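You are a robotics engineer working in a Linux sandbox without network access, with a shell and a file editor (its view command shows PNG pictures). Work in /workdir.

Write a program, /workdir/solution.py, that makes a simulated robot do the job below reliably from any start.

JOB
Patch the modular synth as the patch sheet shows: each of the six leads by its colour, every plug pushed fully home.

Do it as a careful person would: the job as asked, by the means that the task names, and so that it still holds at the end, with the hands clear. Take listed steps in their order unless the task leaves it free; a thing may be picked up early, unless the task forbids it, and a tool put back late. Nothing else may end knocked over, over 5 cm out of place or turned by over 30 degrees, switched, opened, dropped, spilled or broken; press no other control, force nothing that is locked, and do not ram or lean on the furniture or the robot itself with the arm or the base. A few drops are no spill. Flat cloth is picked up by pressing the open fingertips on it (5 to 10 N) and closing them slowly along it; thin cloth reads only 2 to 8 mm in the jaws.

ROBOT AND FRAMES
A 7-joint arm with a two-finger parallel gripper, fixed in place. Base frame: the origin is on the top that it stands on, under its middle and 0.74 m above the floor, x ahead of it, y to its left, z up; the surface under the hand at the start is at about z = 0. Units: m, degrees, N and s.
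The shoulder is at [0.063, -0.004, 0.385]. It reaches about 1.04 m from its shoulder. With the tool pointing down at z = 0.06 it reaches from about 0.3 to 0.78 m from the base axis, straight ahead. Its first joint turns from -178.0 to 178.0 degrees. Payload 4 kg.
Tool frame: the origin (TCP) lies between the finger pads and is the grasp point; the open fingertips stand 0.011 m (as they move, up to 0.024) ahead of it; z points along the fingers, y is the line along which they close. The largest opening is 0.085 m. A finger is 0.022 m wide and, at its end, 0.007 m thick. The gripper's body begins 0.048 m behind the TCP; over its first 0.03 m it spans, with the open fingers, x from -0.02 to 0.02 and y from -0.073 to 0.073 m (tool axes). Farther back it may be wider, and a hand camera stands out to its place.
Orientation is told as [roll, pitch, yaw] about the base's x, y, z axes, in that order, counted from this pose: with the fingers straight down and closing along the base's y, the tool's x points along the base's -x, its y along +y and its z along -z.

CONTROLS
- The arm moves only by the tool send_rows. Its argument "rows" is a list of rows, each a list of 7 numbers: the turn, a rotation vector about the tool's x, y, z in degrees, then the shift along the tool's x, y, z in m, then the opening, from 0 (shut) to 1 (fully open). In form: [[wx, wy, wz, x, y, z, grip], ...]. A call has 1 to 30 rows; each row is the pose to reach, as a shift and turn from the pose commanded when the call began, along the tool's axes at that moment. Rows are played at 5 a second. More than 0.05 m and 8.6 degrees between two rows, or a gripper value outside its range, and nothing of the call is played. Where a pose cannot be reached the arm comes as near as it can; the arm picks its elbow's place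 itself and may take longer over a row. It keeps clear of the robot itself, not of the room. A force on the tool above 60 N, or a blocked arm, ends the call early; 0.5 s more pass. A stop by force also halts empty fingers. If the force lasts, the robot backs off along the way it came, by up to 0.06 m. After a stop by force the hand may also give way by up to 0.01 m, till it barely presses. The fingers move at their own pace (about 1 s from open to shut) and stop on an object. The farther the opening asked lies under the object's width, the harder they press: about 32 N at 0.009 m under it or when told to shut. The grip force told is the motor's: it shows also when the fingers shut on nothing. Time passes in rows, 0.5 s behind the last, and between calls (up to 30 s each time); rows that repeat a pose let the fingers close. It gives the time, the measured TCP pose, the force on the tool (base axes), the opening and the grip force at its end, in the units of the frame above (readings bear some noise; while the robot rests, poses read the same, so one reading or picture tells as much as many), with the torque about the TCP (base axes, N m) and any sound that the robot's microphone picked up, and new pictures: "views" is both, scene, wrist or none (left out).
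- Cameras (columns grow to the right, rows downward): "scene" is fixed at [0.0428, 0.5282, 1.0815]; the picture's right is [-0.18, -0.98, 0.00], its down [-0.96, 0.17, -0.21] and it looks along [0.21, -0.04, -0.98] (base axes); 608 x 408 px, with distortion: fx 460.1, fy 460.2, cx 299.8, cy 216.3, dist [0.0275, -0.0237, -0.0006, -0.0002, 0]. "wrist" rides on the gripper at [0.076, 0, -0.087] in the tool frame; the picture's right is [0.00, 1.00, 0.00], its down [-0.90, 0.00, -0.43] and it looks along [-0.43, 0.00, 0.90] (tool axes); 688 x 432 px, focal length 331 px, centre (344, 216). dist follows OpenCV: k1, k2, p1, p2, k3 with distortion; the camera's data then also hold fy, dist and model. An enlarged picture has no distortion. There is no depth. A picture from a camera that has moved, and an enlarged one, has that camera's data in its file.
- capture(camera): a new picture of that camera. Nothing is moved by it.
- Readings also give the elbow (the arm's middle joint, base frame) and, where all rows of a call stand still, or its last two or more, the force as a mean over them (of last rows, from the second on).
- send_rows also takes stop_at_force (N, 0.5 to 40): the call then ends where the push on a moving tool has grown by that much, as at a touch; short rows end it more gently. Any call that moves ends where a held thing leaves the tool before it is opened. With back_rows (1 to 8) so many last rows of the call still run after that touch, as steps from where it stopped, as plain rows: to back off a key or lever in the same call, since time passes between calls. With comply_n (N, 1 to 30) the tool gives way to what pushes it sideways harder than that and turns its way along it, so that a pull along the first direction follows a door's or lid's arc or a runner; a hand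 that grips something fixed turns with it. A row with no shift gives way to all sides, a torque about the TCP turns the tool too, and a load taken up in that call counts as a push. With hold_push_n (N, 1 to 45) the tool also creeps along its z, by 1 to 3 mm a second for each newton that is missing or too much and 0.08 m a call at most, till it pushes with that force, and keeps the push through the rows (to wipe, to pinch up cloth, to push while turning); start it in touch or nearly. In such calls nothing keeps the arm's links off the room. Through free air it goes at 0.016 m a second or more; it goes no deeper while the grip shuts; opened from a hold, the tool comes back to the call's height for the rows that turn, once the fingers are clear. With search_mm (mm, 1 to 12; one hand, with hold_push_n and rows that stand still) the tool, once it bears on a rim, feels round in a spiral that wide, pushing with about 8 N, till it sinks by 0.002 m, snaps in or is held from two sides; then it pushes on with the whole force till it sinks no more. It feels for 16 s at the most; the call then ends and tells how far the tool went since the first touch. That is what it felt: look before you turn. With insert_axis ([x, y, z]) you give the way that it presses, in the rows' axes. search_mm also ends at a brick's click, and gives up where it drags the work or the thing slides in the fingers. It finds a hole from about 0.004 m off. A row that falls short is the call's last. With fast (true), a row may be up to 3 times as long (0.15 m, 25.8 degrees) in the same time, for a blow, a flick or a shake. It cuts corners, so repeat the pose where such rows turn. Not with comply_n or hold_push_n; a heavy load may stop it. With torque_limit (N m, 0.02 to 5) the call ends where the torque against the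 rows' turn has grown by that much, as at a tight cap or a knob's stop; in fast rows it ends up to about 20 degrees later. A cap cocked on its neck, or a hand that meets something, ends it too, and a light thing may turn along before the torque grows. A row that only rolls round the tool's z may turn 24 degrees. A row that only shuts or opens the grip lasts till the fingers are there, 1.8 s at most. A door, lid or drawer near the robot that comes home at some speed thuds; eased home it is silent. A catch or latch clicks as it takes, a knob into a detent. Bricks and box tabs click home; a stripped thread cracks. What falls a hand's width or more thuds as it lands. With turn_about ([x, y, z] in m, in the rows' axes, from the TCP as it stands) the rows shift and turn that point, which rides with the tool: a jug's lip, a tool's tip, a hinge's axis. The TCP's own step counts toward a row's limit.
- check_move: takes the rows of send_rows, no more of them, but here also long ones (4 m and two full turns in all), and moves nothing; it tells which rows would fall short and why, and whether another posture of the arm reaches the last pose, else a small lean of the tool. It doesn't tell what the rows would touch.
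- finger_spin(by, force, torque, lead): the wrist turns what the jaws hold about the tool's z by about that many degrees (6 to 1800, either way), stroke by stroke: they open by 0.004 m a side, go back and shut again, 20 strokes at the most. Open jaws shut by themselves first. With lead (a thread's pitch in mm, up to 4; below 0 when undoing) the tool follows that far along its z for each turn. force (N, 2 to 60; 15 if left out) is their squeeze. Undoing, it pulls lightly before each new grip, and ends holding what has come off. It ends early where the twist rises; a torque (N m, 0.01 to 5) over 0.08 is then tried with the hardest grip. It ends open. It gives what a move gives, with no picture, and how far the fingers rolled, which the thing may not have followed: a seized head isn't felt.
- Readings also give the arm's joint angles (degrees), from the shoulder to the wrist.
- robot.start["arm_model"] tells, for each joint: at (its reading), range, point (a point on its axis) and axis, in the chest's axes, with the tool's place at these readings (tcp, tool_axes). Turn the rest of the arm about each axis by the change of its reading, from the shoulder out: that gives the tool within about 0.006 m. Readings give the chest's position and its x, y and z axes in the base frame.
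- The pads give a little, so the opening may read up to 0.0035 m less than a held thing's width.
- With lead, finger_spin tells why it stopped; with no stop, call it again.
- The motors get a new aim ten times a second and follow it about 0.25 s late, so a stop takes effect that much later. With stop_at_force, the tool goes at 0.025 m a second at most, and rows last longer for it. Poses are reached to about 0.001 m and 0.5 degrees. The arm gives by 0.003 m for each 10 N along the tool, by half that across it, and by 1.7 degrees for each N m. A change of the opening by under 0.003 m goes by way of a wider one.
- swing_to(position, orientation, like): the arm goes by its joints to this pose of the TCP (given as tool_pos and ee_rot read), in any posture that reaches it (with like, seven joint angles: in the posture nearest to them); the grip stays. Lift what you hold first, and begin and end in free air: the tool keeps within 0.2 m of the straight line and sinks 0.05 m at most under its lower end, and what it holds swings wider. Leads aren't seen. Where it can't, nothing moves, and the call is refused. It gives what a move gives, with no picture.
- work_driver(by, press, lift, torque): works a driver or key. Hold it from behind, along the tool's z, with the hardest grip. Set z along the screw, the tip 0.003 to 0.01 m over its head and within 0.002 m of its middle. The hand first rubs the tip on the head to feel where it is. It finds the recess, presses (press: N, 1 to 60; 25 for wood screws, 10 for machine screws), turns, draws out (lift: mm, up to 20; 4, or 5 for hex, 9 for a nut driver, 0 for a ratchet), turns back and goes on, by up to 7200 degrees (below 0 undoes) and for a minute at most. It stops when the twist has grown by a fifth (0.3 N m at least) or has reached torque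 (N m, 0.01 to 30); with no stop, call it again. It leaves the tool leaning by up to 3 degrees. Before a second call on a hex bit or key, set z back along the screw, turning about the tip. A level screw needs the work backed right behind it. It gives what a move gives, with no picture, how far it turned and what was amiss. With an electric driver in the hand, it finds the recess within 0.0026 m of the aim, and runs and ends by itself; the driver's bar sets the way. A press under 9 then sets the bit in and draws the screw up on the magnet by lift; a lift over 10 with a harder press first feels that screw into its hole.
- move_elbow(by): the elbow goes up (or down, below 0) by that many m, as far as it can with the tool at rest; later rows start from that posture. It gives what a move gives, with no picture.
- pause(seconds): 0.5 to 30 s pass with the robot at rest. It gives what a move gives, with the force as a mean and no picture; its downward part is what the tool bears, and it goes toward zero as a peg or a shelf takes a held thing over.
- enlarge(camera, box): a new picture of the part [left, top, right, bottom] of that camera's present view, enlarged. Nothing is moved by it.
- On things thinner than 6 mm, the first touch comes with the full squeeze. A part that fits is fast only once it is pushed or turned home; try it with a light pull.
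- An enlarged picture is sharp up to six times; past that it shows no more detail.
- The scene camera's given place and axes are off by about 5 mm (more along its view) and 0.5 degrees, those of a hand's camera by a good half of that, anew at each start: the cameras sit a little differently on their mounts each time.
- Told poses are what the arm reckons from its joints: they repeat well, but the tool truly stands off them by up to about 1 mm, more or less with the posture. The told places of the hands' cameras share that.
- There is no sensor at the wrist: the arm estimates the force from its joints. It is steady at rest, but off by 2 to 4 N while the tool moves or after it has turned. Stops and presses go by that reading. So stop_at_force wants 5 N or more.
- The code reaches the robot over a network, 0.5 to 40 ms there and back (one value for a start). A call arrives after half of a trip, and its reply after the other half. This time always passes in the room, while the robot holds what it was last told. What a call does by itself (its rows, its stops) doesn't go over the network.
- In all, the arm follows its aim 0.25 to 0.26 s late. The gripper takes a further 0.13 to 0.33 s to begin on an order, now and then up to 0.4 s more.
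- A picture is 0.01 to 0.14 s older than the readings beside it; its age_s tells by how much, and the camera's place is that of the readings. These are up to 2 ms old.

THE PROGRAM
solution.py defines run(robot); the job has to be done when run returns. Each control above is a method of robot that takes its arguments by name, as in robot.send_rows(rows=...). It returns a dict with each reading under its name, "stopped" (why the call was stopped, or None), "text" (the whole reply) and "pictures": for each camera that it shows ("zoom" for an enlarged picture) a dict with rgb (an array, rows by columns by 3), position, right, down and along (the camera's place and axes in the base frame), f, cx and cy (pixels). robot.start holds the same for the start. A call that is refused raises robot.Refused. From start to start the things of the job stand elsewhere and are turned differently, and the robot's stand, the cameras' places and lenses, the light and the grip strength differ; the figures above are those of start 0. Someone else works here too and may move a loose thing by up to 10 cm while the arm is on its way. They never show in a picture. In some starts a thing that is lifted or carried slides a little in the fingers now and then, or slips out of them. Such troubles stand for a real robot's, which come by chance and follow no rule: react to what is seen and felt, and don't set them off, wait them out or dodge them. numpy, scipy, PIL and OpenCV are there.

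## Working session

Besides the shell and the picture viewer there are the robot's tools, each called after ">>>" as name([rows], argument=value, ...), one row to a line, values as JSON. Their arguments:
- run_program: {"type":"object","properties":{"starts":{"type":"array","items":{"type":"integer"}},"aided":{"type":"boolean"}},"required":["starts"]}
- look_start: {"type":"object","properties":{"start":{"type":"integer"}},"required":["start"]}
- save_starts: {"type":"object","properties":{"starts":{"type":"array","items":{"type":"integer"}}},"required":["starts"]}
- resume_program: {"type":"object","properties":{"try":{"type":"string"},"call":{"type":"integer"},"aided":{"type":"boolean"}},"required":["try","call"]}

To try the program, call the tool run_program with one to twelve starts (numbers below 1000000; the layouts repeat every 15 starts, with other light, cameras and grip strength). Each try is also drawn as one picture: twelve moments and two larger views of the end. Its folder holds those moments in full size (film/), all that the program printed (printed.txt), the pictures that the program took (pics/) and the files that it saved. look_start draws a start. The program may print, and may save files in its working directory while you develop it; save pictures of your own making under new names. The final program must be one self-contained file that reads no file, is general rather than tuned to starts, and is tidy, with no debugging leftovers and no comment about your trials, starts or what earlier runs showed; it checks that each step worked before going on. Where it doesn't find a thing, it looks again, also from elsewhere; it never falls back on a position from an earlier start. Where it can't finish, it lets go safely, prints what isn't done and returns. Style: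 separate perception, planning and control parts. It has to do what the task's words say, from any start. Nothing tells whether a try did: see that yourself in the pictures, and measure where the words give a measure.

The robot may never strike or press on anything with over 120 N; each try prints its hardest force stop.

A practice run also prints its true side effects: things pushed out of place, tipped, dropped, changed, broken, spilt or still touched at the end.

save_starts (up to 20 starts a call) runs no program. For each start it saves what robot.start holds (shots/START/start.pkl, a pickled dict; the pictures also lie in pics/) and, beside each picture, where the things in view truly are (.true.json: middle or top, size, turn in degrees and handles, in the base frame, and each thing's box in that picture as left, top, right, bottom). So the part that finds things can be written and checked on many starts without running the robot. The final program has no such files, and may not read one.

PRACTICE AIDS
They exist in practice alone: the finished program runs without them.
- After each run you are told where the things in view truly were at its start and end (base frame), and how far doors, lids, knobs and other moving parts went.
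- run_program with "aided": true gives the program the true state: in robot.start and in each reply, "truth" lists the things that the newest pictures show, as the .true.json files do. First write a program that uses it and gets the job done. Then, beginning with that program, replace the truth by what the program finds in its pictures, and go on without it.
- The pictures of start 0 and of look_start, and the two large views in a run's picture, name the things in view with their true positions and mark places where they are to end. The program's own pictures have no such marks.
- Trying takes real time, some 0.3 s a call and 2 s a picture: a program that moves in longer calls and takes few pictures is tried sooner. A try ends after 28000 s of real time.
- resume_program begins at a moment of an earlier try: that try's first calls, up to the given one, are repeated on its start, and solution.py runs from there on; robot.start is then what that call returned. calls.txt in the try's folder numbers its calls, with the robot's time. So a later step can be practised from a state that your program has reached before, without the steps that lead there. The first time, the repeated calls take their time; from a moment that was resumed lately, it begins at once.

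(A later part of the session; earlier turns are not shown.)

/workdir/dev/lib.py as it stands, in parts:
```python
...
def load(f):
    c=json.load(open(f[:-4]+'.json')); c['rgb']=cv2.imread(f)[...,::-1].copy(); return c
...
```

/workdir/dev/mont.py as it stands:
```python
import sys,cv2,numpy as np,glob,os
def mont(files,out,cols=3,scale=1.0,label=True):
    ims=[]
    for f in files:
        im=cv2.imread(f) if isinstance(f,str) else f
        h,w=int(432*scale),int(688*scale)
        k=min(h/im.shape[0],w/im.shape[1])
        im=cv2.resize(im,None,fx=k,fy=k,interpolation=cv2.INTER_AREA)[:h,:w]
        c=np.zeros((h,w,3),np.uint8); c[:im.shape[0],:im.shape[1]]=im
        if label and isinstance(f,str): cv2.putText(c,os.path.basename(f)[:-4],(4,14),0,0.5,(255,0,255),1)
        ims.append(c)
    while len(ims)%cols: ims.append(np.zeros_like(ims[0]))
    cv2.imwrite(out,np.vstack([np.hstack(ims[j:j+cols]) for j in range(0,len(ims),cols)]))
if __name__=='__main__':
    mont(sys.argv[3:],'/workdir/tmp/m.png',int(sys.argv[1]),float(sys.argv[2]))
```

```bash
cd /workdir && cat src/a_head.py src/r_ctl.py src/n_path.py; cat lg.sh lg2.sh dev/brief.py
```

```text
"""Patches the modular synth as its patch sheet shows.

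The plugs lie flat and the jacks face up, so each plug is gripped with the hand slanted along it,
turned upright and pushed home.  The file has four parts: perception, planning, control, and the job.
Lengths are in metres and angles in radians unless a name says otherwise.
"""
import copy
import itertools
from dataclasses import dataclass

import cv2
import numpy as np
from scipy.optimize import least_squares
from scipy.spatial.transform import Rotation

MM = 0.001
DEG = np.pi / 180
UP = np.array([0.0, 0.0, 1.0])

# Hue of each lead, in degrees.
HUES = {"yellow": 41.0, "green": 128.0, "red": 2.0, "blue": 212.0, "orange": 21.0, "purple": 268.0}

# A plug, along its axis from the front face of its body; the pin points the positive way.
PIN_LENGTH, PIN_RADIUS = 14 * MM, 1.75 * MM
BODY_LENGTH, BODY_RADIUS = 23 * MM, 5.5 * MM
SLEEVE_END, SLEEVE_RADIUS = 32 * MM, 3.1 * MM
CABLE_LENGTH = 222 * MM

# The synth's frame: origin on the panel at the first output jack, u along the rows, v to the back.
JACK_PITCH, ROW_PITCH, COLUMNS = 28 * MM, 40 * MM, 10
OUTPUTS, INPUTS = 0, 1
JACKS = [(row, column) for row in (OUTPUTS, INPUTS) for column in range(COLUMNS)]
HOLE_RADIUS, NUT_RADIUS = 2.3 * MM, 4.75 * MM
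PANEL_U, PANEL_V, PANEL_HEIGHT = (-14 * MM, 266 * MM), (-26 * MM, 134 * MM), 56 * MM
BAND_V = (-19 * MM, 17.5 * MM)
KNOB_V, KNOB_RADIUS, KNOB_HEIGHT = 90 * MM, 9 * MM, 17 * MM
CHEEK_WIDTH, CHEEK_HEIGHT = 10 * MM, 4 * MM
TRAY_RIM, TRAY_HEIGHT = 20 * MM, 8 * MM

# The hand, in the tool frame.
TOOL_DOWN = np.diag([-1.0, 1.0, -1.0])
FULL_OPENING = 85 * MM
PICK_OPENING, RELEASE_OPENING = 22 * MM, 17 * MM
JAW_AXIS = np.array([0.0, 1.0, 0.0])
PAD_CORNER = np.array([-11 * MM, 0.0, 24 * MM])
PAD_SPOT = np.array([-7 * MM, 0.0, 20 * MM])  # about where the pads press on a plug


def unit(v):
    v = np.asarray(v, float)
    return v / np.maximum(np.linalg.norm(v, axis=-1, keepdims=True), 1e-12)


def turn(rotvec):
    return Rotation.from_rotvec(rotvec).as_matrix()


def rotvec_of(matrix):
    return Rotation.from_matrix(matrix).as_rotvec()


def heading(azimuth, elevation=0.0):
    """Unit vector(s) with the given azimuth and elevation."""
    azimuth, elevation = np.broadcast_arrays(azimuth, elevation)
    flat = np.cos(elevation)
    return np.stack([flat * np.cos(azimuth), flat * np.sin(azimuth), np.sin(elevation)], -1)


def azimuth_of(v):
    return np.arctan2(v[..., 1], v[..., 0])


def wrapped(angle):
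    return (angle + np.pi) % (2 * np.pi) - np.pi


def distance(a, b):
    return np.linalg.norm(np.asarray(a) - b, axis=-1)


def segment_gap(points, a, b):
    """Distances from points to the segment from a to b."""
    along = np.clip(((points - a) * (b - a)).sum(-1) / np.maximum(((b - a) ** 2).sum(-1), 1e-12), 0, 1)
    return distance(points, a + along[..., None] * (b - a))


@dataclass
class Pose:
    """A frame: its origin p and its axes (the columns of R) in the base frame."""
    p: np.ndarray
    R: np.ndarray

    def to_base(self, points):
        return np.asarray(points) @ self.R.T + self.p

    def to_local(self, points):
        return (np.asarray(points) - self.p) @ self.R

    def shifted(self, by):
        return Pose(self.p + by, self.R)

    def turned(self, rotvec, pivot):
        return Pose(pivot + turn(rotvec) @ (self.p - pivot), turn(rotvec) @ self.R)

    def toward(self, other, share):
        return Pose(self.p + share * (other.p - self.p), self.R @ turn(share * rotvec_of(self.R.T @ other.R)))

    def angle_to(self, other):
        return np.linalg.norm(rotvec_of(self.R.T @ other.R))


@dataclass
class Plug:
    """The middle of a plug's front face, the direction of its pin, and how well the pictures show it."""
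    face: np.ndarray
    axis: np.ndarray
    score: float = 0.0

    def point(self, along):
        return self.face + np.multiply.outer(along, self.axis)

    @property
    def middle(self):
        return self.point(-BODY_LENGTH / 2)

    @property
    def tail(self):
        return self.point(-SLEEVE_END)

    def seen_from(self, frame):
        return Plug(frame.to_local(self.face), self.axis @ frame.R, self.score)

    def carried_by(self, frame):
        return Plug(frame.to_base(self.face), frame.R @ self.axis, self.score)


def jack_place(jack):
    """A jack (row, column) in the synth's frame."""
    return np.array([jack[1] * JACK_PITCH, jack[0] * ROW_PITCH, 0.0])


class Setback(Exception):
    """A step did not work out."""


# ----------------------------------------------------------------------------------------------------
# Control
# ----------------------------------------------------------------------------------------------------

class Arm:
    """Moves the robot in the base frame and takes its pictures."""

    ROW_TIME, MOST_ROWS, TURN_SPEED = 0.2, 30, 40 * DEG

    def __init__(self, robot):
        self.robot = robot
        self.reading = robot.start
        self.aim = self.pose
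        self.opening = min(self.width, FULL_OPENING)
        self.snaps = 0  # how often something was heard to snap in
        self.mount = np.zeros(6)
        self.lens = View(robot.start["pictures"]["wrist"])
        self.camera = Pose(self.pose.to_local(self.lens.told.p), self.pose.R.T @ self.lens.told.R)

    @property
    def pose(self):
        axes = Rotation.from_euler("xyz", self.reading["ee_rot"], degrees=True).as_matrix() @ TOOL_DOWN
        return Pose(np.array(self.reading["tool_pos"], float), axes)

    @property
    def posture(self):
        return np.radians(self.reading["joint angles"])

    @property
    def width(self):
        return self.reading["gripper_width"]

    def _send(self, poses, **options):
        rows = [[*np.degrees(rotvec_of(self.aim.R.T @ pose.R)), *self.aim.to_local(pose.p), self.opening / FULL_OPENING]
                for pose in poses]
        self.reading = self.robot.send_rows(rows=np.array(rows).tolist(), **options)
        self.aim = self.pose if self.reading["stopped"] else poses[-1]
        self.snaps += "snap" in self.reading["text"].partition("heard:")[2].partition("\n")[0]
        return not self.reading["stopped"]

    def move(self, waypoints, speed=0.2, opening=None, blend=2, **options):
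        """Goes through the poses in straight lines, easing in and out.  Tells whether it got there."""
        if opening is not None:
            self.opening = opening
        poses = path_rows([self.aim] + list(waypoints), speed * self.ROW_TIME, self.TURN_SPEED * self.ROW_TIME, blend)
        calls = -(-len(poses) // self.MOST_ROWS)
        size = -(-len(poses) // calls)
        for k in range(0, len(poses), size):
            if not self._send(poses[k:k + size], **options):
                return False
        return True

    def set_opening(self, opening):
        self.opening = opening
        self._send([self.aim])

    def swing(self, pose, posture):
        angles = Rotation.from_matrix(pose.R @ TOOL_DOWN).as_euler("xyz", degrees=True)
        try:
            self.reading = self.robot.swing_to(position=pose.p.tolist(), orientation=angles.tolist(),
                                               like=np.degrees(posture).tolist())
        except self.robot.Refused:
            return False
        self.aim = self.pose if self.reading["stopped"] else pose
        return not self.reading["stopped"]

    def overview(self):
        return View(self.robot.capture(camera="scene")["pictures"]["scene"])

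    def settle(self):
        self.reading = self.robot.pause(seconds=0.5)

    def look(self):
        self.settle()
        return self._wrist_view(self.robot.capture(camera="wrist")["pictures"]["wrist"])

    def look_closely(self, point, half, mask=True):
        """An enlarged view that shows `half` to each side of a point; `mask` marks what the hand hides."""
        self.settle()
        sight = self.camera.to_local(self.pose.to_local(point))
        size = np.array(self.lens.visible.shape[::-1])
        reach = min(half * self.lens.focal[0] / np.linalg.norm(sight), size.min() / 2)
        pixel = np.clip(self.lens.project(self.lens.told.to_base(sight)), reach, size - reach)
        box = np.r_[pixel - reach, pixel + reach].round().astype(int).tolist()
        return self._wrist_view(self.robot.enlarge(camera="wrist", box=box)["pictures"]["zoom"], mask)

    def press_down(self, force, search):
        """Feels for a hole under the held pin and pushes into it."""
        self._send([self.aim] * 10, hold_push_n=force, search_mm=search / MM, insert_axis=(-UP @ self.aim.R).tolist())
        self.aim = self.pose

    def _wrist_view(self, picture, mask=True):
        view = View(picture, self.mount)
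        if mask:
            view.mask_fingers(self.pose, self.width)
        return view


def path_rows(waypoints, step, turn_step, blend):
    """Poses along straight lines through the waypoints, the first left out, at most a step apart.

    Starts, stops and corners are smoothed by two running means over `blend` poses.
    """
    lengths = [max(distance(a.p, b.p) / step, a.angle_to(b) / turn_step, 1e-6) for a, b in zip(waypoints, waypoints[1:])]
    marks = np.r_[0, np.cumsum(lengths)]
    places = np.interp(np.linspace(0, marks[-1], int(np.ceil(marks[-1])) + 1), marks, np.arange(len(marks)))
    places = np.pad(np.minimum(places, len(lengths) - 1e-9), 2 * blend - 2, "edge")
    line = [waypoints[int(place)].toward(waypoints[int(place) + 1], place % 1) for place in places]
    weights = np.convolve(np.ones(blend), np.ones(blend)) / blend ** 2
    windows = [line[k:k + len(weights)] for k in range(1, len(line) - len(weights) + 1)]
    return [Pose(weights @ [pose.p for pose in window],
                 Rotation.from_matrix([pose.R for pose in window]).mean(weights).as_matrix()) for window in windows]


#!/bin/bash
# condensed log: drops plain motion lines
for r in "$@"; do echo "=== $r"; grep -vE '^ +#[0-9]+ (send_rows|swing_to|pause).*\]$|^ +#[0-9]+ (enlarge|capture)$|^ +(pick|move_plug|patch_lead|look_at_plug|find_sheet|find_synth|measure_synth|read_sheet|find_leads|survey|enter|carry|push_home|advance|inspect|inspect_all|let_go) .*-> |changed by as much as was asked' /workdir/runs/$r/log.txt | ( [ -n "$T" ] && cat || grep -v '^ *true' ) | uniq | sed -E 's/ F=\[[^]]*\]//; s/ q=\[[^]]*\]//; s/the tool went since the first touch//; s/^ +/ /; s/ [0-9.]+s$//; s/stopped in row 10: it sank.*//; s/, View\]//; s/; the commanded pose.*//' | cut -c1-${W:-150}; done
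#!/bin/bash
for r in "$@"; do W=120 /workdir/lg.sh $r | grep -vE 'plugs_in|SAVED|plan_lean -> [0-9]|heard: snap|(move_plug|advance) SETBACK' | sed -E 's/ \[[-0-9 ]*\]\]//; s/plan_transfer -> Transfer/T/; s/look_at_grip ([a-z]*) -> \[Held/\1/; s/probe target/P/; s/ True$//' | tr -d '\n' | sed -E 's/ (T\[[^T]*T\[)/\n\1/g; s/ inspect/\n inspect/'; echo; done
"""one line per pick; only odd things"""
import sys,re,numpy as np
for r in sys.argv[1:]:
    Ls=open(f'/workdir/runs/{r}/log.txt').read().split('\n'); print('===',r); out=[]; cur=''; n='0'; insp=[]
    for l in Ls:
        s=l.strip()
        m=re.match(r'#(\d+)',s)
        if m:
            n=m[1]
            if 'heard' in s and 'snap' not in s: cur+=' !heard:'+s.split('heard:')[1][:20]
            if 'stopped' in s and not re.search('as much as was asked|it sank and bears',s): cur+=f' !#{n} '+s.split('stopped')[1][:110]
            if 'went since' in s and 'snap' not in s: cur+=' !nosnap'
        elif s.startswith('SAVED'): out.append(cur); cur=f'#{n}'
        elif s.startswith('REFUSED'): cur+=' !REFUSED'
        elif s.startswith('look_at_plug') and '->' in s: cur+=' '+re.sub(r'\.\d(?=[ )])','',s.split()[1]+' '+s.split('Plug[c')[1].split(']')[0])+' '+T
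        elif s.startswith('plan_transfer'):
            m=re.search(r'c([\d.]+) slant(\d+) skew(-?\d+)',s); T=''; cur+=f' T{m[1]}/{m[2]}/{m[3]}' if m else ''
            if not m: cur+=' Tnone'
        elif s.startswith('look_at_grip') and '->' in s:
            m=re.search(r'pitch(-?\d+)\S* yaw(-?\d+)\S* s0(\S\d+)',s); cur+=f' h{m[1]},{m[2]},{m[3]}'
        elif s.startswith('plan_lean -> None'): cur+=' nolean'
        elif s.startswith('probe'): cur+=' P' if s.endswith('True') else ' Pblind'
        elif s.startswith('advance SETBACK'): cur+=' SETBACK:'+s[15:70]
        elif re.match(r'inspect \w+ \(',s): insp.append((float(s.split()[-1]),float(s.split()[-2][:-1])))
    out.append(cur)
    for o in out:
        if '-a' in sys.argv or re.search(r'!|SETBACK|none|nolean|blind|P .*P$',o) or not o.endswith('P') or re.search(r'T[3-9]\.|s0\.2|,\.2[0-5]',o): print(o)
    if insp: print('picks',len(out)-1,'inspect min score',min(insp)[0],'max z',max(z for s,z in insp))
```

```bash
cd /workdir && awk '/#30 /,/#60 /' runs/018_start119/log.txt | cut -c1-220
```

```text
      #30 send_rows4 t=49.7 p=(-225.1 80.4 54.3) F=[-0.5, -4.7, -2.1] w=0.0221 q=[60, 62, -36, 89, -97, -65, 46]
      #31 pause t=50.7 p=(-225.3 79.9 53.5) F=[-1.1, -4.4, -2.4] w=0.0221 q=[60, 62, -36, 89, -97, -65, 46]
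      #32 enlarge
        true orange c(-231.5 -136.5 -41.3) az98|278 dip0 
        true orange c(-264.4 126.9 -41.3) az97|277 dip0 
       plugs_in orange -> [Plug[c(-265.5 129.0 -39.1) az97 dip1 s0.62]] 0.7s
      look_at_plug orange -> Plug[c(-265.5 129.0 -39.1) az97 dip1 s0.62] 0.7s
      plan_transfer -> Transfer[c0.7 slant30 skew0 lean60 [ 60  63 -36  89 -97 -65  46]] 0.1s
      #33 send_rows6 t=53.3 p=(-262.7 107.7 -2.5) F=[-0.9, -2.5, -3.1] w=0.0221 q=[75, 78, -21, 77, -84, -75, 31]
      #34 send_rows10 t=56.1 p=(-262.7 107.2 -23.3) F=[1.7, -0.8, 0.9] w=0.0221 q=[75, 81, -21, 76, -83, -75, 30] stopped in row 10: the force on the tool changed by as much as was asked; the commanded pose now lies on t
   depth (0.1 -0.2 -0.5)
      #35 send_rows1 t=57.9 p=(-262.6 107.0 -23.1) F=[2.1, -0.8, 0.5] w=0.0107 q=[75, 81, -21, 76, -83, -75, 30]
      #36 send_rows4 t=59.2 p=(-263.1 107.3 -2.8) F=[0.7, -0.8, -1.2] w=0.0107 q=[74, 78, -22, 78, -83, -75, 31]
      #37 pause t=60.3 p=(-263.1 107.3 -3.1) F=[0.9, -0.8, -0.7] w=0.0107 q=[74, 78, -22, 78, -83, -75, 31]
      #38 enlarge
        true orange c(-231.6 -135.5 -41.3) az98|278 dip0 
        true orange c(-265.5 127.8 -21.3) az98|278 dip0 tool c(-5.0 0.3 27.1) pitch30.8 yaw-0.3
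      look_at_grip orange -> [Held[c(-2.1 -0.4 27.3) pitch31.8 yaw-0.6 s0.33], View] 1.2s
     pick orange -> Held[c(-2.1 -0.4 27.3) pitch31.8 yaw-0.6 s0.33] 2.0s
      plan_lean -> 60.0000 0.1s
      #39 send_rows21 t=66.3 p=(-92.1 59.4 314.8) F=[-1.6, -3.0, 2.4] w=0.0107 q=[26, 34, -60, 85, -145, -79, 71]
      #40 send_rows21 t=71.0 p=(232.4 55.3 50.9) F=[-0.7, -4.8, 3.0] w=0.0107 q=[-38, 63, -54, 124, -141, -47, 104]
     carry orange -> -0.5875 0.1s
      #41 pause t=72.1 p=(232.2 55.5 51.0) F=[-0.6, -5.2, 3.1] w=0.0107 q=[-38, 63, -54, 124, -141, -47, 104]
      #42 enlarge
        true orange c(39.1 66.2 7.7) az146|326 dip17 
        true orange c(223.1 40.9 30.7) az71|251 dip89 tool c(-4.1 -0.9 26.3) pitch32.6 yaw-0.9 | pitch30.6 yaw-0.5
      look_at_grip orange -> [Held[c(-3.5 -0.1 27.1) pitch32.0 yaw-0.6 s0.34], View] 1.4s
      #43 send_rows3 t=74.6 p=(234.5 55.4 49.3) F=[-0.5, -4.4, 4.4] w=0.0107 q=[-39, 63, -54, 124, -141, -47, 104]
      #44 send_rows9 t=76.9 p=(234.1 55.6 38.7) F=[0.2, 0.8, 2.1] w=0.0107 q=[-38, 65, -53, 123, -140, -46, 104]
   probe target (1.9 0.2 0.0) tip (1.6 0.6 -5.4) True
      #45 send_rows10 t=81.0 p=(234.1 55.7 29.2) F=[-1.0, 0.0, 1.9] w=0.0107 q=[-38, 67, -52, 122, -139, -46, 104] the tool went since the first touch: [0.0004, 0.0, -0.0061] heard: snap stopped in row 10: it sank and be
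     enter orange -> True 1.4s
      #46 send_rows1 t=82.4 p=(234.1 55.6 29.2) F=[-0.8, -0.2, 0.5] w=0.0168 q=[-38, 67, -52, 122, -139, -46, 104]
     push_home orange -> None 0.0s
      #47 send_rows8 t=84.5 p=(248.4 82.4 154.4) F=[-0.7, -1.4, -0.2] w=0.0168 q=[-46, 54, -67, 116, -154, -65, 111]
    move_plug orange [1, 8] -> True 3.7s
   advance orange -> None 3.7s
SAVED 047 call 47
    move_plug orange [0, 7] [1, 8] -> False 0.0s
      #48 swing_to t=86.8 p=(69.9 61.0 215.7) F=[1.6, 1.4, -0.8] w=0.0168 q=[-14, 22, -63, 124, -164, -40, 84]
      #49 pause t=87.8 p=(70.1 61.2 215.6) F=[2.1, 1.8, -1.5] w=0.0168 q=[-15, 22, -63, 124, -164, -40, 84]
      #50 enlarge
        true orange c(39.2 64.2 5.7) az136|316 dip0 
      #51 swing_to t=90.8 p=(-6.8 69.9 215.1) F=[1.3, 0.8, -0.7] w=0.0168 q=[29, 35, -38, 94, -158, -72, 126]
      #52 pause t=91.8 p=(-6.5 69.9 214.9) F=[1.6, 0.4, -1.0] w=0.0168 q=[29, 35, -38, 94, -158, -72, 126]
      #53 enlarge
        true orange c(39.2 64.2 5.7) az136|316 dip0 
    plugs_in orange -> [Plug[c(40.2 65.3 5.4) az134 dip-2 s0.38]] 0.7s
     plan_transfer -> Transfer[c6.0 slant38 skew-40 lean135 [  61   35  -36  128 -111  -60   29]] 1.4s
     plan_transfer -> Transfer[c2.2 slant90 skew-30 lean170 [  37   26  -22  118 -162  -38  119]] 0.6s
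      #54 swing_to t=97.0 p=(10.8 51.4 154.9) F=[-1.1, 0.7, -2.5] w=0.0168 q=[33, 27, -27, 118, -159, -38, 116]
      #55 send_rows4 t=98.3 p=(11.3 51.8 108.8) F=[0.3, 1.2, -2.7] w=0.0296 q=[36, 33, -23, 120, -153, -31, 111]
      #56 pause t=99.4 p=(11.3 51.7 108.8) F=[0.3, 0.8, -2.7] w=0.0296 q=[36, 33, -23, 120, -153, -31, 111]
      #57 enlarge
        true orange c(39.2 64.2 5.7) az136|316 dip0 
      #58 send_rows4 t=100.8 p=(78.7 69.2 109.0) F=[1.2, 0.6, -2.1] w=0.0296 q=[27, 29, -23, 128, -152, -26, 118]
      #59 pause t=101.8 p=(79.0 69.2 109.0) F=[1.3, 0.7, -2.1] w=0.0296 q=[27, 29, -23, 128, -152, -26, 118]
      #60 enlarge
```

```bash
cd /workdir && awk '/#60 /,/#80 /' runs/018_start119/log.txt | cut -c1-220; grep -c thud runs/01[5678]*/log.txt
```

```text
      #60 enlarge
        true orange c(39.2 64.2 5.7) az136|316 dip0 
       plugs_in orange -> [Plug[c(39.6 65.0 5.6) az135 dip-1 s0.47]] 0.7s
      look_at_plug orange -> Plug[c(39.6 65.0 5.6) az135 dip-1 s0.47] 0.7s
      plan_transfer -> Transfer[c2.1 slant80 skew-30 lean195 [  27   29  -23  128 -152  -26  118]] 0.2s
      #61 send_rows6 t=104.5 p=(44.6 59.1 45.4) F=[0.5, 0.7, -2.7] w=0.0296 q=[64, 38, 13, 134, -136, 0, 92]
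      #62 send_rows10 t=106.9 p=(44.6 59.6 25.4) F=[0.4, -0.7, 1.7] w=0.03 q=[68, 43, 17, 135, -136, 6, 92] stopped in row 10: the force on the tool changed by as much as was asked; the commanded pose now lies on the row
   depth (-0.0 0.0 -0.1)
      #63 send_rows1 t=108.5 p=(44.6 59.6 26.2) F=[-0.8, -0.4, 3.5] w=0.0107 q=[67, 42, 17, 135, -136, 5, 92]
      #64 send_rows4 t=109.8 p=(44.4 59.6 45.1) F=[0.3, -0.5, -1.2] w=0.0107 q=[66, 39, 15, 135, -135, 1, 90]
      #65 pause t=110.8 p=(44.5 59.6 44.8) F=[-0.1, -0.2, -0.4] w=0.0107 q=[66, 39, 15, 135, -135, 1, 90]
      #66 enlarge
        true orange c(43.2 64.4 23.7) az105|285 dip0 tool c(0.6 -0.2 21.7) pitch78.3 yaw0.0
      look_at_grip orange -> [Held[c(2.1 -0.2 21.0) pitch78.2 yaw0.3 s0.28], View] 1.4s
     pick orange -> Held[c(2.1 -0.2 21.0) pitch78.2 yaw0.3 s0.28] 2.3s
      plan_lean -> 195.0000 0.0s
      #67 send_rows20 t=116.9 p=(33.4 24.3 29.5) F=[0.8, 3.2, -0.3] w=0.0107 q=[24, 46, -29, 134, -72, -11, 129]
     carry orange -> 1.7687 0.0s
      #68 send_rows3 t=118.0 p=(33.3 24.3 26.2) F=[0.2, 0.2, 4.7] w=0.0107 q=[25, 46, -28, 134, -71, -11, 129]
      #69 send_rows1 t=119.2 p=(32.9 25.4 26.2) F=[1.3, 0.2, 4.5] w=0.0168 q=[24, 46, -29, 134, -71, -11, 129]
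      #70 send_rows8 t=121.5 p=(39.6 25.6 154.5) F=[0.2, -1.6, 2.2] w=0.0168 q=[63, 19, 24, 132, -38, 30, 93] heard: thud
     let_go -> None 0.0s
    move_plug orange [0, 7] [1, 8] -> True 4.4s
   advance orange -> None 5.3s
SAVED 070 call 70
    move_plug orange [0, 7] [1, 8] -> False 0.0s
      #71 swing_to t=123.9 p=(147.0 72.3 181.3) F=[-0.3, -0.5, -0.1] w=0.0168 q=[35, 25, 44, 132, -51, 62, 122]
      #72 pause t=125.0 p=(146.7 72.0 181.3) F=[-0.3, -1.2, -0.2] w=0.0168 q=[35, 25, 44, 132, -51, 62, 122]
      #73 enlarge
        true orange c(16.0 3.6 5.7) az172|352 dip0 
      #74 swing_to t=127.7 p=(28.5 98.9 205.8) F=[-1.5, -1.3, 1.6] w=0.0168 q=[61, 36, 36, 95, -26, 77, 84]
      #75 pause t=128.7 p=(28.7 98.9 206.0) F=[-1.5, -1.5, 1.0] w=0.0168 q=[61, 36, 36, 95, -26, 77, 84]
      #76 enlarge
        true orange c(16.0 3.6 5.7) az172|352 dip0 
    plugs_in orange -> [Plug[c(14.0 4.1 5.3) az170 dip-2 s0.46]] 0.8s
     plan_transfer -> Transfer[c2.5 slant30 skew20 lean135 [-22  40 -60 135  -1  23  70]] 1.1s
      #77 swing_to t=132.4 p=(15.4 146.6 239.6) F=[-1.0, -1.7, 0.2] w=0.0168 q=[42, 26, 14, 96, -20, 66, 80]
      #78 swing_to t=135.6 p=(49.8 99.9 176.3) F=[-1.4, -0.5, 0.4] w=0.0168 q=[-6, 29, -41, 120, -5, 34, 73]
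      #79 swing_to t=137.2 p=(66.9 -4.7 159.8) F=[-1.2, -0.8, -0.5] w=0.0168 q=[-22, 40, -60, 135, 0, 23, 69]
      #80 send_rows4 t=138.5 p=(67.1 -5.1 104.4) F=[-0.4, 0.1, -0.8] w=0.0269 q=[-16, 48, -50, 141, 5, 5, 71]
runs/015_start0/log.txt:0
runs/015_start1/log.txt:0
runs/016_start1/log.txt:0
runs/016_start6/log.txt:0
runs/017_start11/log.txt:0
runs/017_start12/log.txt:0
runs/017_start14/log.txt:0
runs/017_start3/log.txt:0
runs/017_start5/log.txt:0
runs/017_start9/log.txt:0
runs/018_start107/log.txt:0
runs/018_start109/log.txt:0
runs/018_start112/log.txt:0
runs/018_start113/log.txt:0
runs/018_start115/log.txt:0
runs/018_start117/log.txt:0
runs/018_start118/log.txt:0
runs/018_start119/log.txt:1
```

```bash
cd /workdir && awk '/#368 /,/#440 /' runs/018_start118/log.txt | grep -vE 'pause' | sed -E 's/ q=\[[^]]*\]//' | cut -c1-200
```

```text
      #368 send_rows1 t=633.4 p=(-91.2 223.5 -25.5) F=[-0.5, -1.6, 7.2] w=0.0107
      #369 send_rows4 t=634.7 p=(-92.0 223.2 -4.3) F=[1.9, 0.7, -0.1] w=0.0107
      #371 enlarge
        true yellow c(-147.8 -13.5 -41.9) az77|257 dip0 
        true yellow c(-86.3 244.4 -20.9) az76|256 dip0 tool c(-2.5 0.7 27.5) pitch32.2 yaw0.1
      look_at_grip yellow -> [Held[c(-1.8 -0.8 27.4) pitch32.7 yaw-0.3 s0.28], View] 1.5s
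     pick yellow -> Held[c(-1.8 -0.8 27.4) pitch32.7 yaw-0.3 s0.28] 2.4s
      plan_lean -> 105.0000 0.1s
      #372 send_rows20 t=641.9 p=(-188.5 18.5 312.0) F=[4.5, -0.1, 0.5] w=0.0107
      #373 send_rows20 t=646.4 p=(-3.6 15.9 50.9) F=[3.7, 1.5, 1.8] w=0.0107
     carry yellow -> 0.4693 0.1s
      #375 enlarge
        true yellow c(-155.0 -52.8 -48.9) az21|201 dip16 
        true yellow c(1.0 -0.9 29.1) az115|295 dip90 tool c(-2.8 0.1 27.7) pitch32.5 yaw-0.3 | pitch32.5 yaw-0.3
      look_at_grip yellow -> [Held[c(-2.0 -0.3 25.5) pitch33.6 yaw-0.3 s0.34], View] 1.6s
      #376 send_rows3 t=650.2 p=(-5.7 17.3 48.0) F=[4.6, 3.0, 3.3] w=0.0107
      #377 send_rows9 t=652.5 p=(-6.0 18.1 37.8) F=[-0.6, -0.9, 1.9] w=0.0107
   probe target (-2.0 2.4 0.0) tip (-2.1 2.5 -5.2) True
      #378 send_rows10 t=656.0 p=(-6.4 18.2 28.1) F=[-0.2, 0.0, 0.7] w=0.0107 the tool went since the first touch: [0.0001, 0.0004, -0.0059] heard: snap stopped in row 10: it sank and bears again, or 
     enter yellow -> True 1.7s
      #379 send_rows1 t=657.1 p=(-6.4 18.3 28.0) F=[0.2, 0.3, -1.0] w=0.0165
     push_home yellow -> None 0.0s
      #380 send_rows8 t=659.2 p=(-15.1 48.0 153.5) F=[-0.7, 0.2, -4.1] w=0.0165
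    move_plug yellow [0, 0] -> True 4.5s
   advance yellow -> None 5.3s
SAVED 380 call 380
    move_plug yellow [1, 2] [0, 0] -> False 0.0s
      #381 swing_to t=661.6 p=(-117.7 17.3 173.2) F=[-0.5, -0.9, -2.6] w=0.0165
      #382 swing_to t=663.8 p=(-174.5 -59.8 110.7) F=[-0.2, -2.0, -2.3] w=0.0165
      #384 enlarge
        true yellow c(-156.4 -54.6 -48.9) az10|190 dip16 
      #385 swing_to t=667.8 p=(-227.8 -67.7 106.3) F=[1.1, -4.0, -0.7] w=0.0165
      #387 enlarge
        true yellow c(-156.4 -54.6 -48.9) az10|190 dip16 
    plugs_in yellow -> [Plug[c(-157.3 -54.9 -47.8) az167 dip17 s0.38]] 0.9s
     plan_transfer -> Transfer[c1.8 slant30 skew10 lean135 [ 17  49 -76 135 -89 -30 122]] 1.0s
      #388 swing_to t=675.0 p=(-113.0 -82.3 156.3) F=[-2.4, 1.9, -1.4] w=0.0165
      #389 send_rows5 t=676.5 p=(-113.3 -83.1 54.4) F=[-3.2, -2.4, -2.6] w=0.0245
      #391 enlarge
        true yellow c(-156.4 -54.6 -48.9) az10|190 dip16 
      #392 send_rows4 t=679.6 p=(-112.6 -13.3 48.4) F=[-1.9, -1.5, -0.1] w=0.0245
      #394 enlarge
        true yellow c(-156.4 -54.6 -48.9) az10|190 dip16 
       plugs_in yellow -> [Plug[c(-156.6 -55.5 -46.7) az166 dip16 s0.45]] 0.7s
      look_at_plug yellow -> Plug[c(-156.6 -55.5 -46.7) az166 dip16 s0.45] 0.8s
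      plan_transfer -> Transfer[c1.7 slant30 skew10 lean135 [ 17  64 -58 131 -60 -27 114]] 0.2s
      #395 send_rows6 t=684.1 p=(-146.1 -57.4 -6.2) F=[-2.2, -0.3, -3.3] w=0.0245
      #396 send_rows10 t=686.6 p=(-140.6 -56.7 -22.5) F=[-2.2, 0.3, 1.3] w=0.0245 stopped in row 10: the force on the tool changed by as much as was asked; the commanded pose now lies on the row's lin
   depth (1.1 0.8 2.5)
      #397 send_rows1 t=688.1 p=(-141.1 -57.5 -21.0) F=[-1.3, 0.0, 6.3] w=0.0
      #398 send_rows4 t=689.3 p=(-140.2 -57.5 -15.8) F=[0.5, -2.5, 1.7] w=0.0 stopped in row 4: the held thing left the tool; the commanded pose is now the measured one
     pick SETBACK a move was stopped (stopped in row 4: the held thing left the tool; the commanded pose is now the measured one)
    move_plug SETBACK a move was stopped (stopped in row 4: the held thing left the tool; the commanded pose is now the measured one)
   advance SETBACK a move was stopped (stopped in row 4: the held thing left the tool; the commanded pose is now the measured one)
      #399 send_rows1 t=690.6 p=(-140.2 -57.4 -15.8) F=[0.6, -2.8, 1.2] w=0.0168
      #400 send_rows10 t=693.1 p=(-120.1 -58.7 152.8) F=[-1.8, -0.8, 0.4] w=0.0168
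   let_go -> None 0.0s
SAVED 400 call 400
    move_plug yellow [1, 2] [0, 0] -> False 0.0s
      #401 swing_to t=696.0 p=(-129.7 3.7 169.1) F=[1.8, 0.6, -0.5] w=0.0168
      #402 swing_to t=698.8 p=(-139.2 -59.6 111.3) F=[2.5, -1.0, 1.1] w=0.0168
      #404 enlarge
        true yellow c(-155.5 -54.8 -50.9) az177|357 dip4 
      #405 swing_to t=702.7 p=(-192.4 -67.7 106.6) F=[1.8, -1.5, 1.4] w=0.0168
      #407 enlarge
        true yellow c(-155.5 -54.8 -50.9) az177|357 dip4 
    plugs_in yellow -> [Plug[c(-156.5 -54.6 -49.4) az170 dip3 s0.36]] 0.9s
     plan_transfer -> Transfer[c1.9 slant30 skew10 lean135 [ 32  29 -42 135 -62   3  98]] 0.2s
      #408 swing_to t=710.6 p=(-109.7 -80.8 155.9) F=[-1.5, 1.4, 3.0] w=0.0168
      #409 send_rows5 t=712.1 p=(-110.0 -80.5 50.4) F=[-0.2, 2.1, 2.0] w=0.0248
      #411 enlarge
        true yellow c(-155.5 -54.8 -50.9) az177|357 dip4 
      #412 send_rows4 t=715.2 p=(-113.5 -11.8 45.3) F=[-2.2, -0.2, 0.9] w=0.0248
      #414 enlarge
        true yellow c(-155.5 -54.8 -50.9) az177|357 dip4 
       plugs_in yellow -> [Plug[c(-155.2 -55.4 -49.0) az170 dip4 s0.48]] 0.8s
      look_at_plug yellow -> Plug[c(-155.2 -55.4 -49.0) az170 dip4 s0.48] 0.9s
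      plan_transfer -> Transfer[c1.5 slant30 skew10 lean135 [ 23  57 -45 131 -34 -15  90]] 0.1s
      #415 send_rows6 t=719.1 p=(-136.1 -57.1 -11.6) F=[-2.7, -0.4, 0.7] w=0.0248
      #416 send_rows10 t=721.2 p=(-134.9 -57.7 -24.8) F=[1.1, 1.1, 1.6] w=0.0248 stopped in row 8: the force on the tool changed by as much as was asked; the commanded pose now lies on the row's line,
   depth (-1.3 0.3 6.6)
      #417 send_rows1 t=722.7 p=(-134.8 -57.4 -23.4) F=[1.1, -0.8, 3.1] w=0.0
      #418 send_rows3 t=723.8 p=(-134.0 -56.0 -18.4) F=[2.3, 0.8, 1.2] w=0.0 stopped in row 3: the held thing left the tool; the commanded pose is now the measured one
     pick SETBACK a move was stopped (stopped in row 3: the held thing left the tool; the commanded pose is now the measured one)
    move_plug SETBACK a move was stopped (stopped in row 3: the held thing left the tool; the commanded pose is now the measured one)
   advance SETBACK a move was stopped (stopped in row 3: the held thing left the tool; the commanded pose is now the measured one)
      #419 send_rows1 t=724.9 p=(-134.0 -56.0 -18.4) F=[2.6, 1.2, 1.4] w=0.0168
      #420 send_rows10 t=727.4 p=(-110.2 -56.1 153.3) F=[0.0, 0.5, 2.3] w=0.0168
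   let_go -> None 0.0s
SAVED 420 call 420
    move_plug yellow [1, 2] [0, 0] -> False 0.0s
      #421 swing_to t=729.5 p=(-138.0 0.6 133.1) F=[-1.7, -0.6, 2.2] w=0.0168
      #422 swing_to t=731.8 p=(-146.1 19.6 91.2) F=[-4.2, -0.3, 2.3] w=0.0168
      #424 enlarge
        true yellow c(-153.7 -56.2 -50.9) az176|356 dip0 
      #425 swing_to t=735.5 p=(-164.1 32.9 82.4) F=[0.3, 1.9, 2.0] w=0.0168
      #427 enlarge
        true yellow c(-153.7 -56.2 -50.9) az176|356 dip0 
    plugs_in yellow -> [Plug[c(-153.1 -56.4 -48.9) az176 dip3 s0.34]] 0.9s
    move_plug yellow [1, 2] [0, 0] -> False 0.0s
      #428 swing_to t=738.8 p=(-124.9 48.2 94.7) F=[-1.0, 1.7, 2.1] w=0.0168
      #430 enlarge
        true yellow c(-153.7 -56.2 -50.9) az176|356 dip0 
      #431 swing_to t=742.0 p=(-148.6 -17.1 125.5) F=[-1.5, 0.6, 2.2] w=0.0168
      #433 enlarge
        true yellow c(-153.7 -56.2 -50.9) az176|356 dip0 
    plugs_in yellow -> [Plug[c(-152.9 -56.5 -49.6) az176 dip0 s0.37]] 0.9s
    move_plug yellow [1, 2] [0, 0] -> False 0.0s
      #434 swing_to t=745.5 p=(-98.8 38.0 194.6) F=[-0.9, 0.2, 1.9] w=0.0168
      #435 swing_to t=748.1 p=(57.6 88.4 211.0) F=[3.0, 1.0, 1.4] w=0.0168
      #436 swing_to t=749.5 p=(100.4 87.2 168.8) F=[3.4, 3.1, 2.8] w=0.0168
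      #438 enlarge
        true yellow c(-153.7 -56.2 -50.9) az176|356 dip0 
        true yellow c(-0.7 0.5 7.1) az115|295 dip90 
      #439 swing_to t=752.6 p=(17.8 121.0 178.2) F=[0.3, -0.8, 1.5] w=0.0168
```

```bash
cd /workdir && python dev/mont.py 3 0.7 runs/018_start118/v384.png runs/018_start118/v387.png runs/018_start118/v394.png runs/018_start118/v414.png runs/018_start118/v424.png runs/018_start119/v066.png
```

```text
(no output)
```

View /workdir/tmp/m.png

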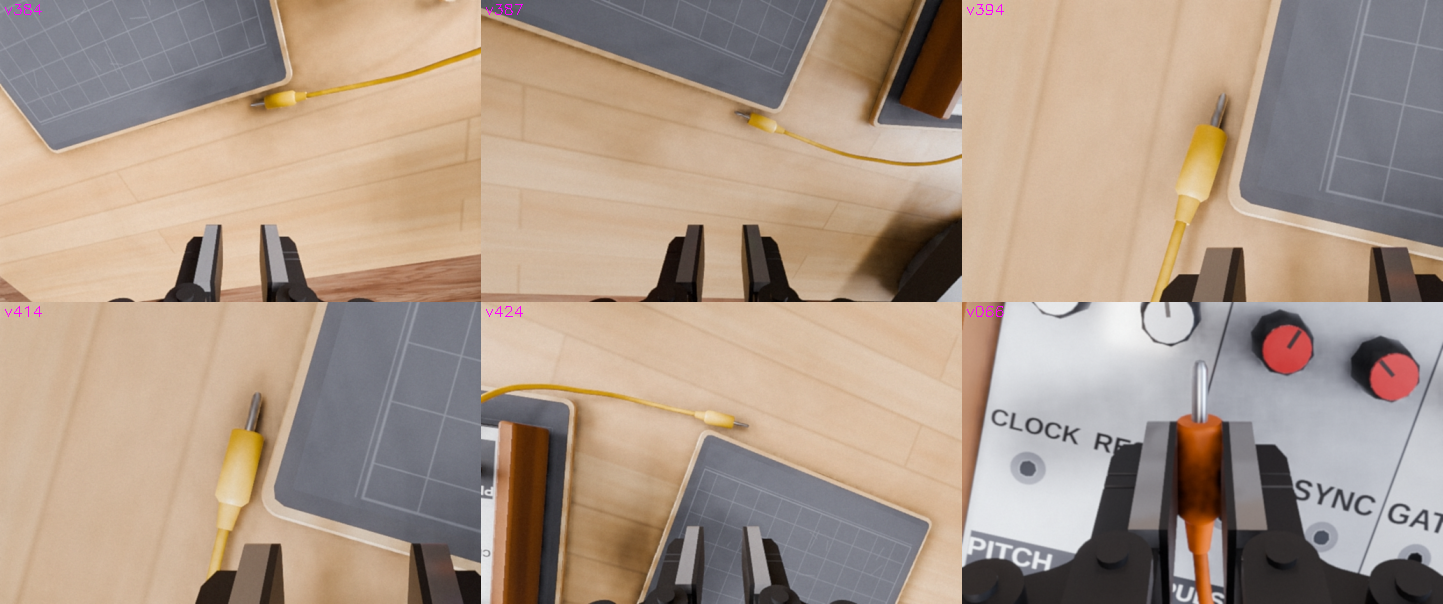

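```bash
cd /workdir && python - <<'E'
import json,glob,numpy as np
for s in range(15):
    T=json.load(open(glob.glob(f'shots/{s}/pics/*scene*.true.json')[0]))
    T=T if isinstance(T,list) else T.get('things',T)
    if s==0:
        for t in T:
            if 'plug' not in t['name']: print({k:v for k,v in t.items() if k!='box'})
E
for r in runs/01[5678]*; do echo -n "$r "; grep -E 'look_at_plug yellow' $r/log.txt | sed -E 's/.*Plug\[c//; s/\].*//' | tr '\n' '|'; echo; done
```

```text
{'name': 'yellow patch lead', 'centre': [0.293, 0.401, 0.012], 'corners': [[0.182, 0.415, 0.015], [0.182, 0.415, 0.015], [0.404, 0.387, 0.015], [0.404, 0.387, 0.015]], 'top_z': 0.015}
{'name': 'green patch lead', 'centre': [0.298, 0.44, 0.012], 'corners': [[0.187, 0.454, 0.015], [0.187, 0.454, 0.015], [0.409, 0.427, 0.015], [0.409, 0.427, 0.015]], 'top_z': 0.015}
{'name': 'red patch lead', 'centre': [0.303, 0.48, 0.012], 'corners': [[0.192, 0.494, 0.015], [0.192, 0.494, 0.015], [0.414, 0.466, 0.015], [0.414, 0.466, 0.015]], 'top_z': 0.015}
{'name': 'blue patch lead', 'centre': [0.308, 0.52, 0.012], 'corners': [[0.197, 0.534, 0.015], [0.197, 0.534, 0.015], [0.419, 0.506, 0.015], [0.419, 0.506, 0.015]], 'top_z': 0.015}
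{'name': 'orange patch lead', 'centre': [0.313, 0.56, 0.012], 'corners': [[0.202, 0.573, 0.015], [0.202, 0.573, 0.015], [0.424, 0.546, 0.015], [0.424, 0.546, 0.015]], 'top_z': 0.015}
{'name': 'purple patch lead', 'centre': [0.318, 0.599, 0.012], 'corners': [[0.207, 0.613, 0.015], [0.207, 0.613, 0.015], [0.429, 0.585, 0.015], [0.429, 0.585, 0.015]], 'top_z': 0.015}
runs/015_start0 (-84.1 152.1 -40.9) az84 dip1 s0.47|(-178.6 -30.1 -41.4) az167 dip3 s0.51|
runs/015_start1 
runs/016_start1 (-133.5 164.8 -39.5) az92 dip0 s0.43|(-175.1 -23.3 -40.4) az161 dip2 s0.52|
runs/016_start6 (-108.2 211.8 -40.5) az94 dip-3 s0.47|(-178.5 0.7 -40.1) az159 dip3 s0.59|
runs/017_start11 (-97.8 197.0 -39.7) az92 dip-0 s0.42|(-178.4 -31.4 -38.7) az167 dip1 s0.54|
runs/017_start12 (-145.4 181.1 -41.1) az100 dip1 s0.40|(-151.2 -32.1 -40.6) az156 dip2 s0.56|(-151.2 -33.1 -41.8) az162 dip1 s0.56|(-152.0 -33.2 -41.2) az162 dip1 s0.57|(-152.2 -33.0 -41.2) az161 dip1 s0.57|(-151.2 -32.9 -41.3) az162 dip8 s0.54|
runs/017_start14 (-108.4 145.4 -39.7) az97 dip0 s0.40|(-143.7 -45.4 -38.0) az151 dip16 s0.52|
runs/017_start3 (-76.5 239.6 -41.5) az67 dip1 s0.48|(-174.3 -3.3 -39.8) az153 dip2 s0.47|(-173.2 0.9 -41.6) az149 dip3 s0.48|
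runs/017_start5 (-60.8 228.0 -41.1) az74 dip1 s0.43|(-183.2 -1.1 -39.1) az204 dip18 s0.54|
runs/017_start9 (-165.0 218.1 -40.9) az107 dip0 s0.40|(-168.4 -21.0 -41.0) az159 dip-1 s0.40|
runs/018_start107 (-82.1 213.1 -40.9) az71 dip1 s0.52|(-149.2 -87.3 -47.9) az180 dip16 s0.45|
runs/018_start109 (-113.1 168.0 -41.9) az89 dip1 s0.53|(-166.0 -81.1 -40.6) az185 dip7 s0.53|
runs/018_start112 (-127.1 229.0 -41.6) az95 dip2 s0.52|(-169.4 -71.2 -39.5) az180 dip5 s0.43|
runs/018_start113 (-128.8 189.6 -40.9) az94 dip1 s0.60|(-163.1 -93.4 -37.1) az185 dip16 s0.58|
runs/018_start115 (-123.7 167.3 -40.1) az95 dip1 s0.50|(-167.3 -88.4 -38.6) az185 dip15 s0.56|
runs/018_start117 (-143.1 185.1 -40.5) az99 dip1 s0.43|(-167.3 -81.7 -37.3) az183 dip16 s0.52|
runs/018_start118 (-87.0 244.6 -40.7) az76 dip2 s0.52|(-156.6 -55.5 -46.7) az166 dip16 s0.45|(-155.2 -55.4 -49.0) az170 dip4 s0.48|(-0.3 0.3 9.1) az346 dip85 s0.45|(-193.1 -26.4 -41.5) az183 dip1 s0.58|
runs/018_start119 (-106.9 149.0 -39.9) az97 dip-0 s0.59|(-163.9 -86.7 -37.2) az182 dip16 s0.53|
```

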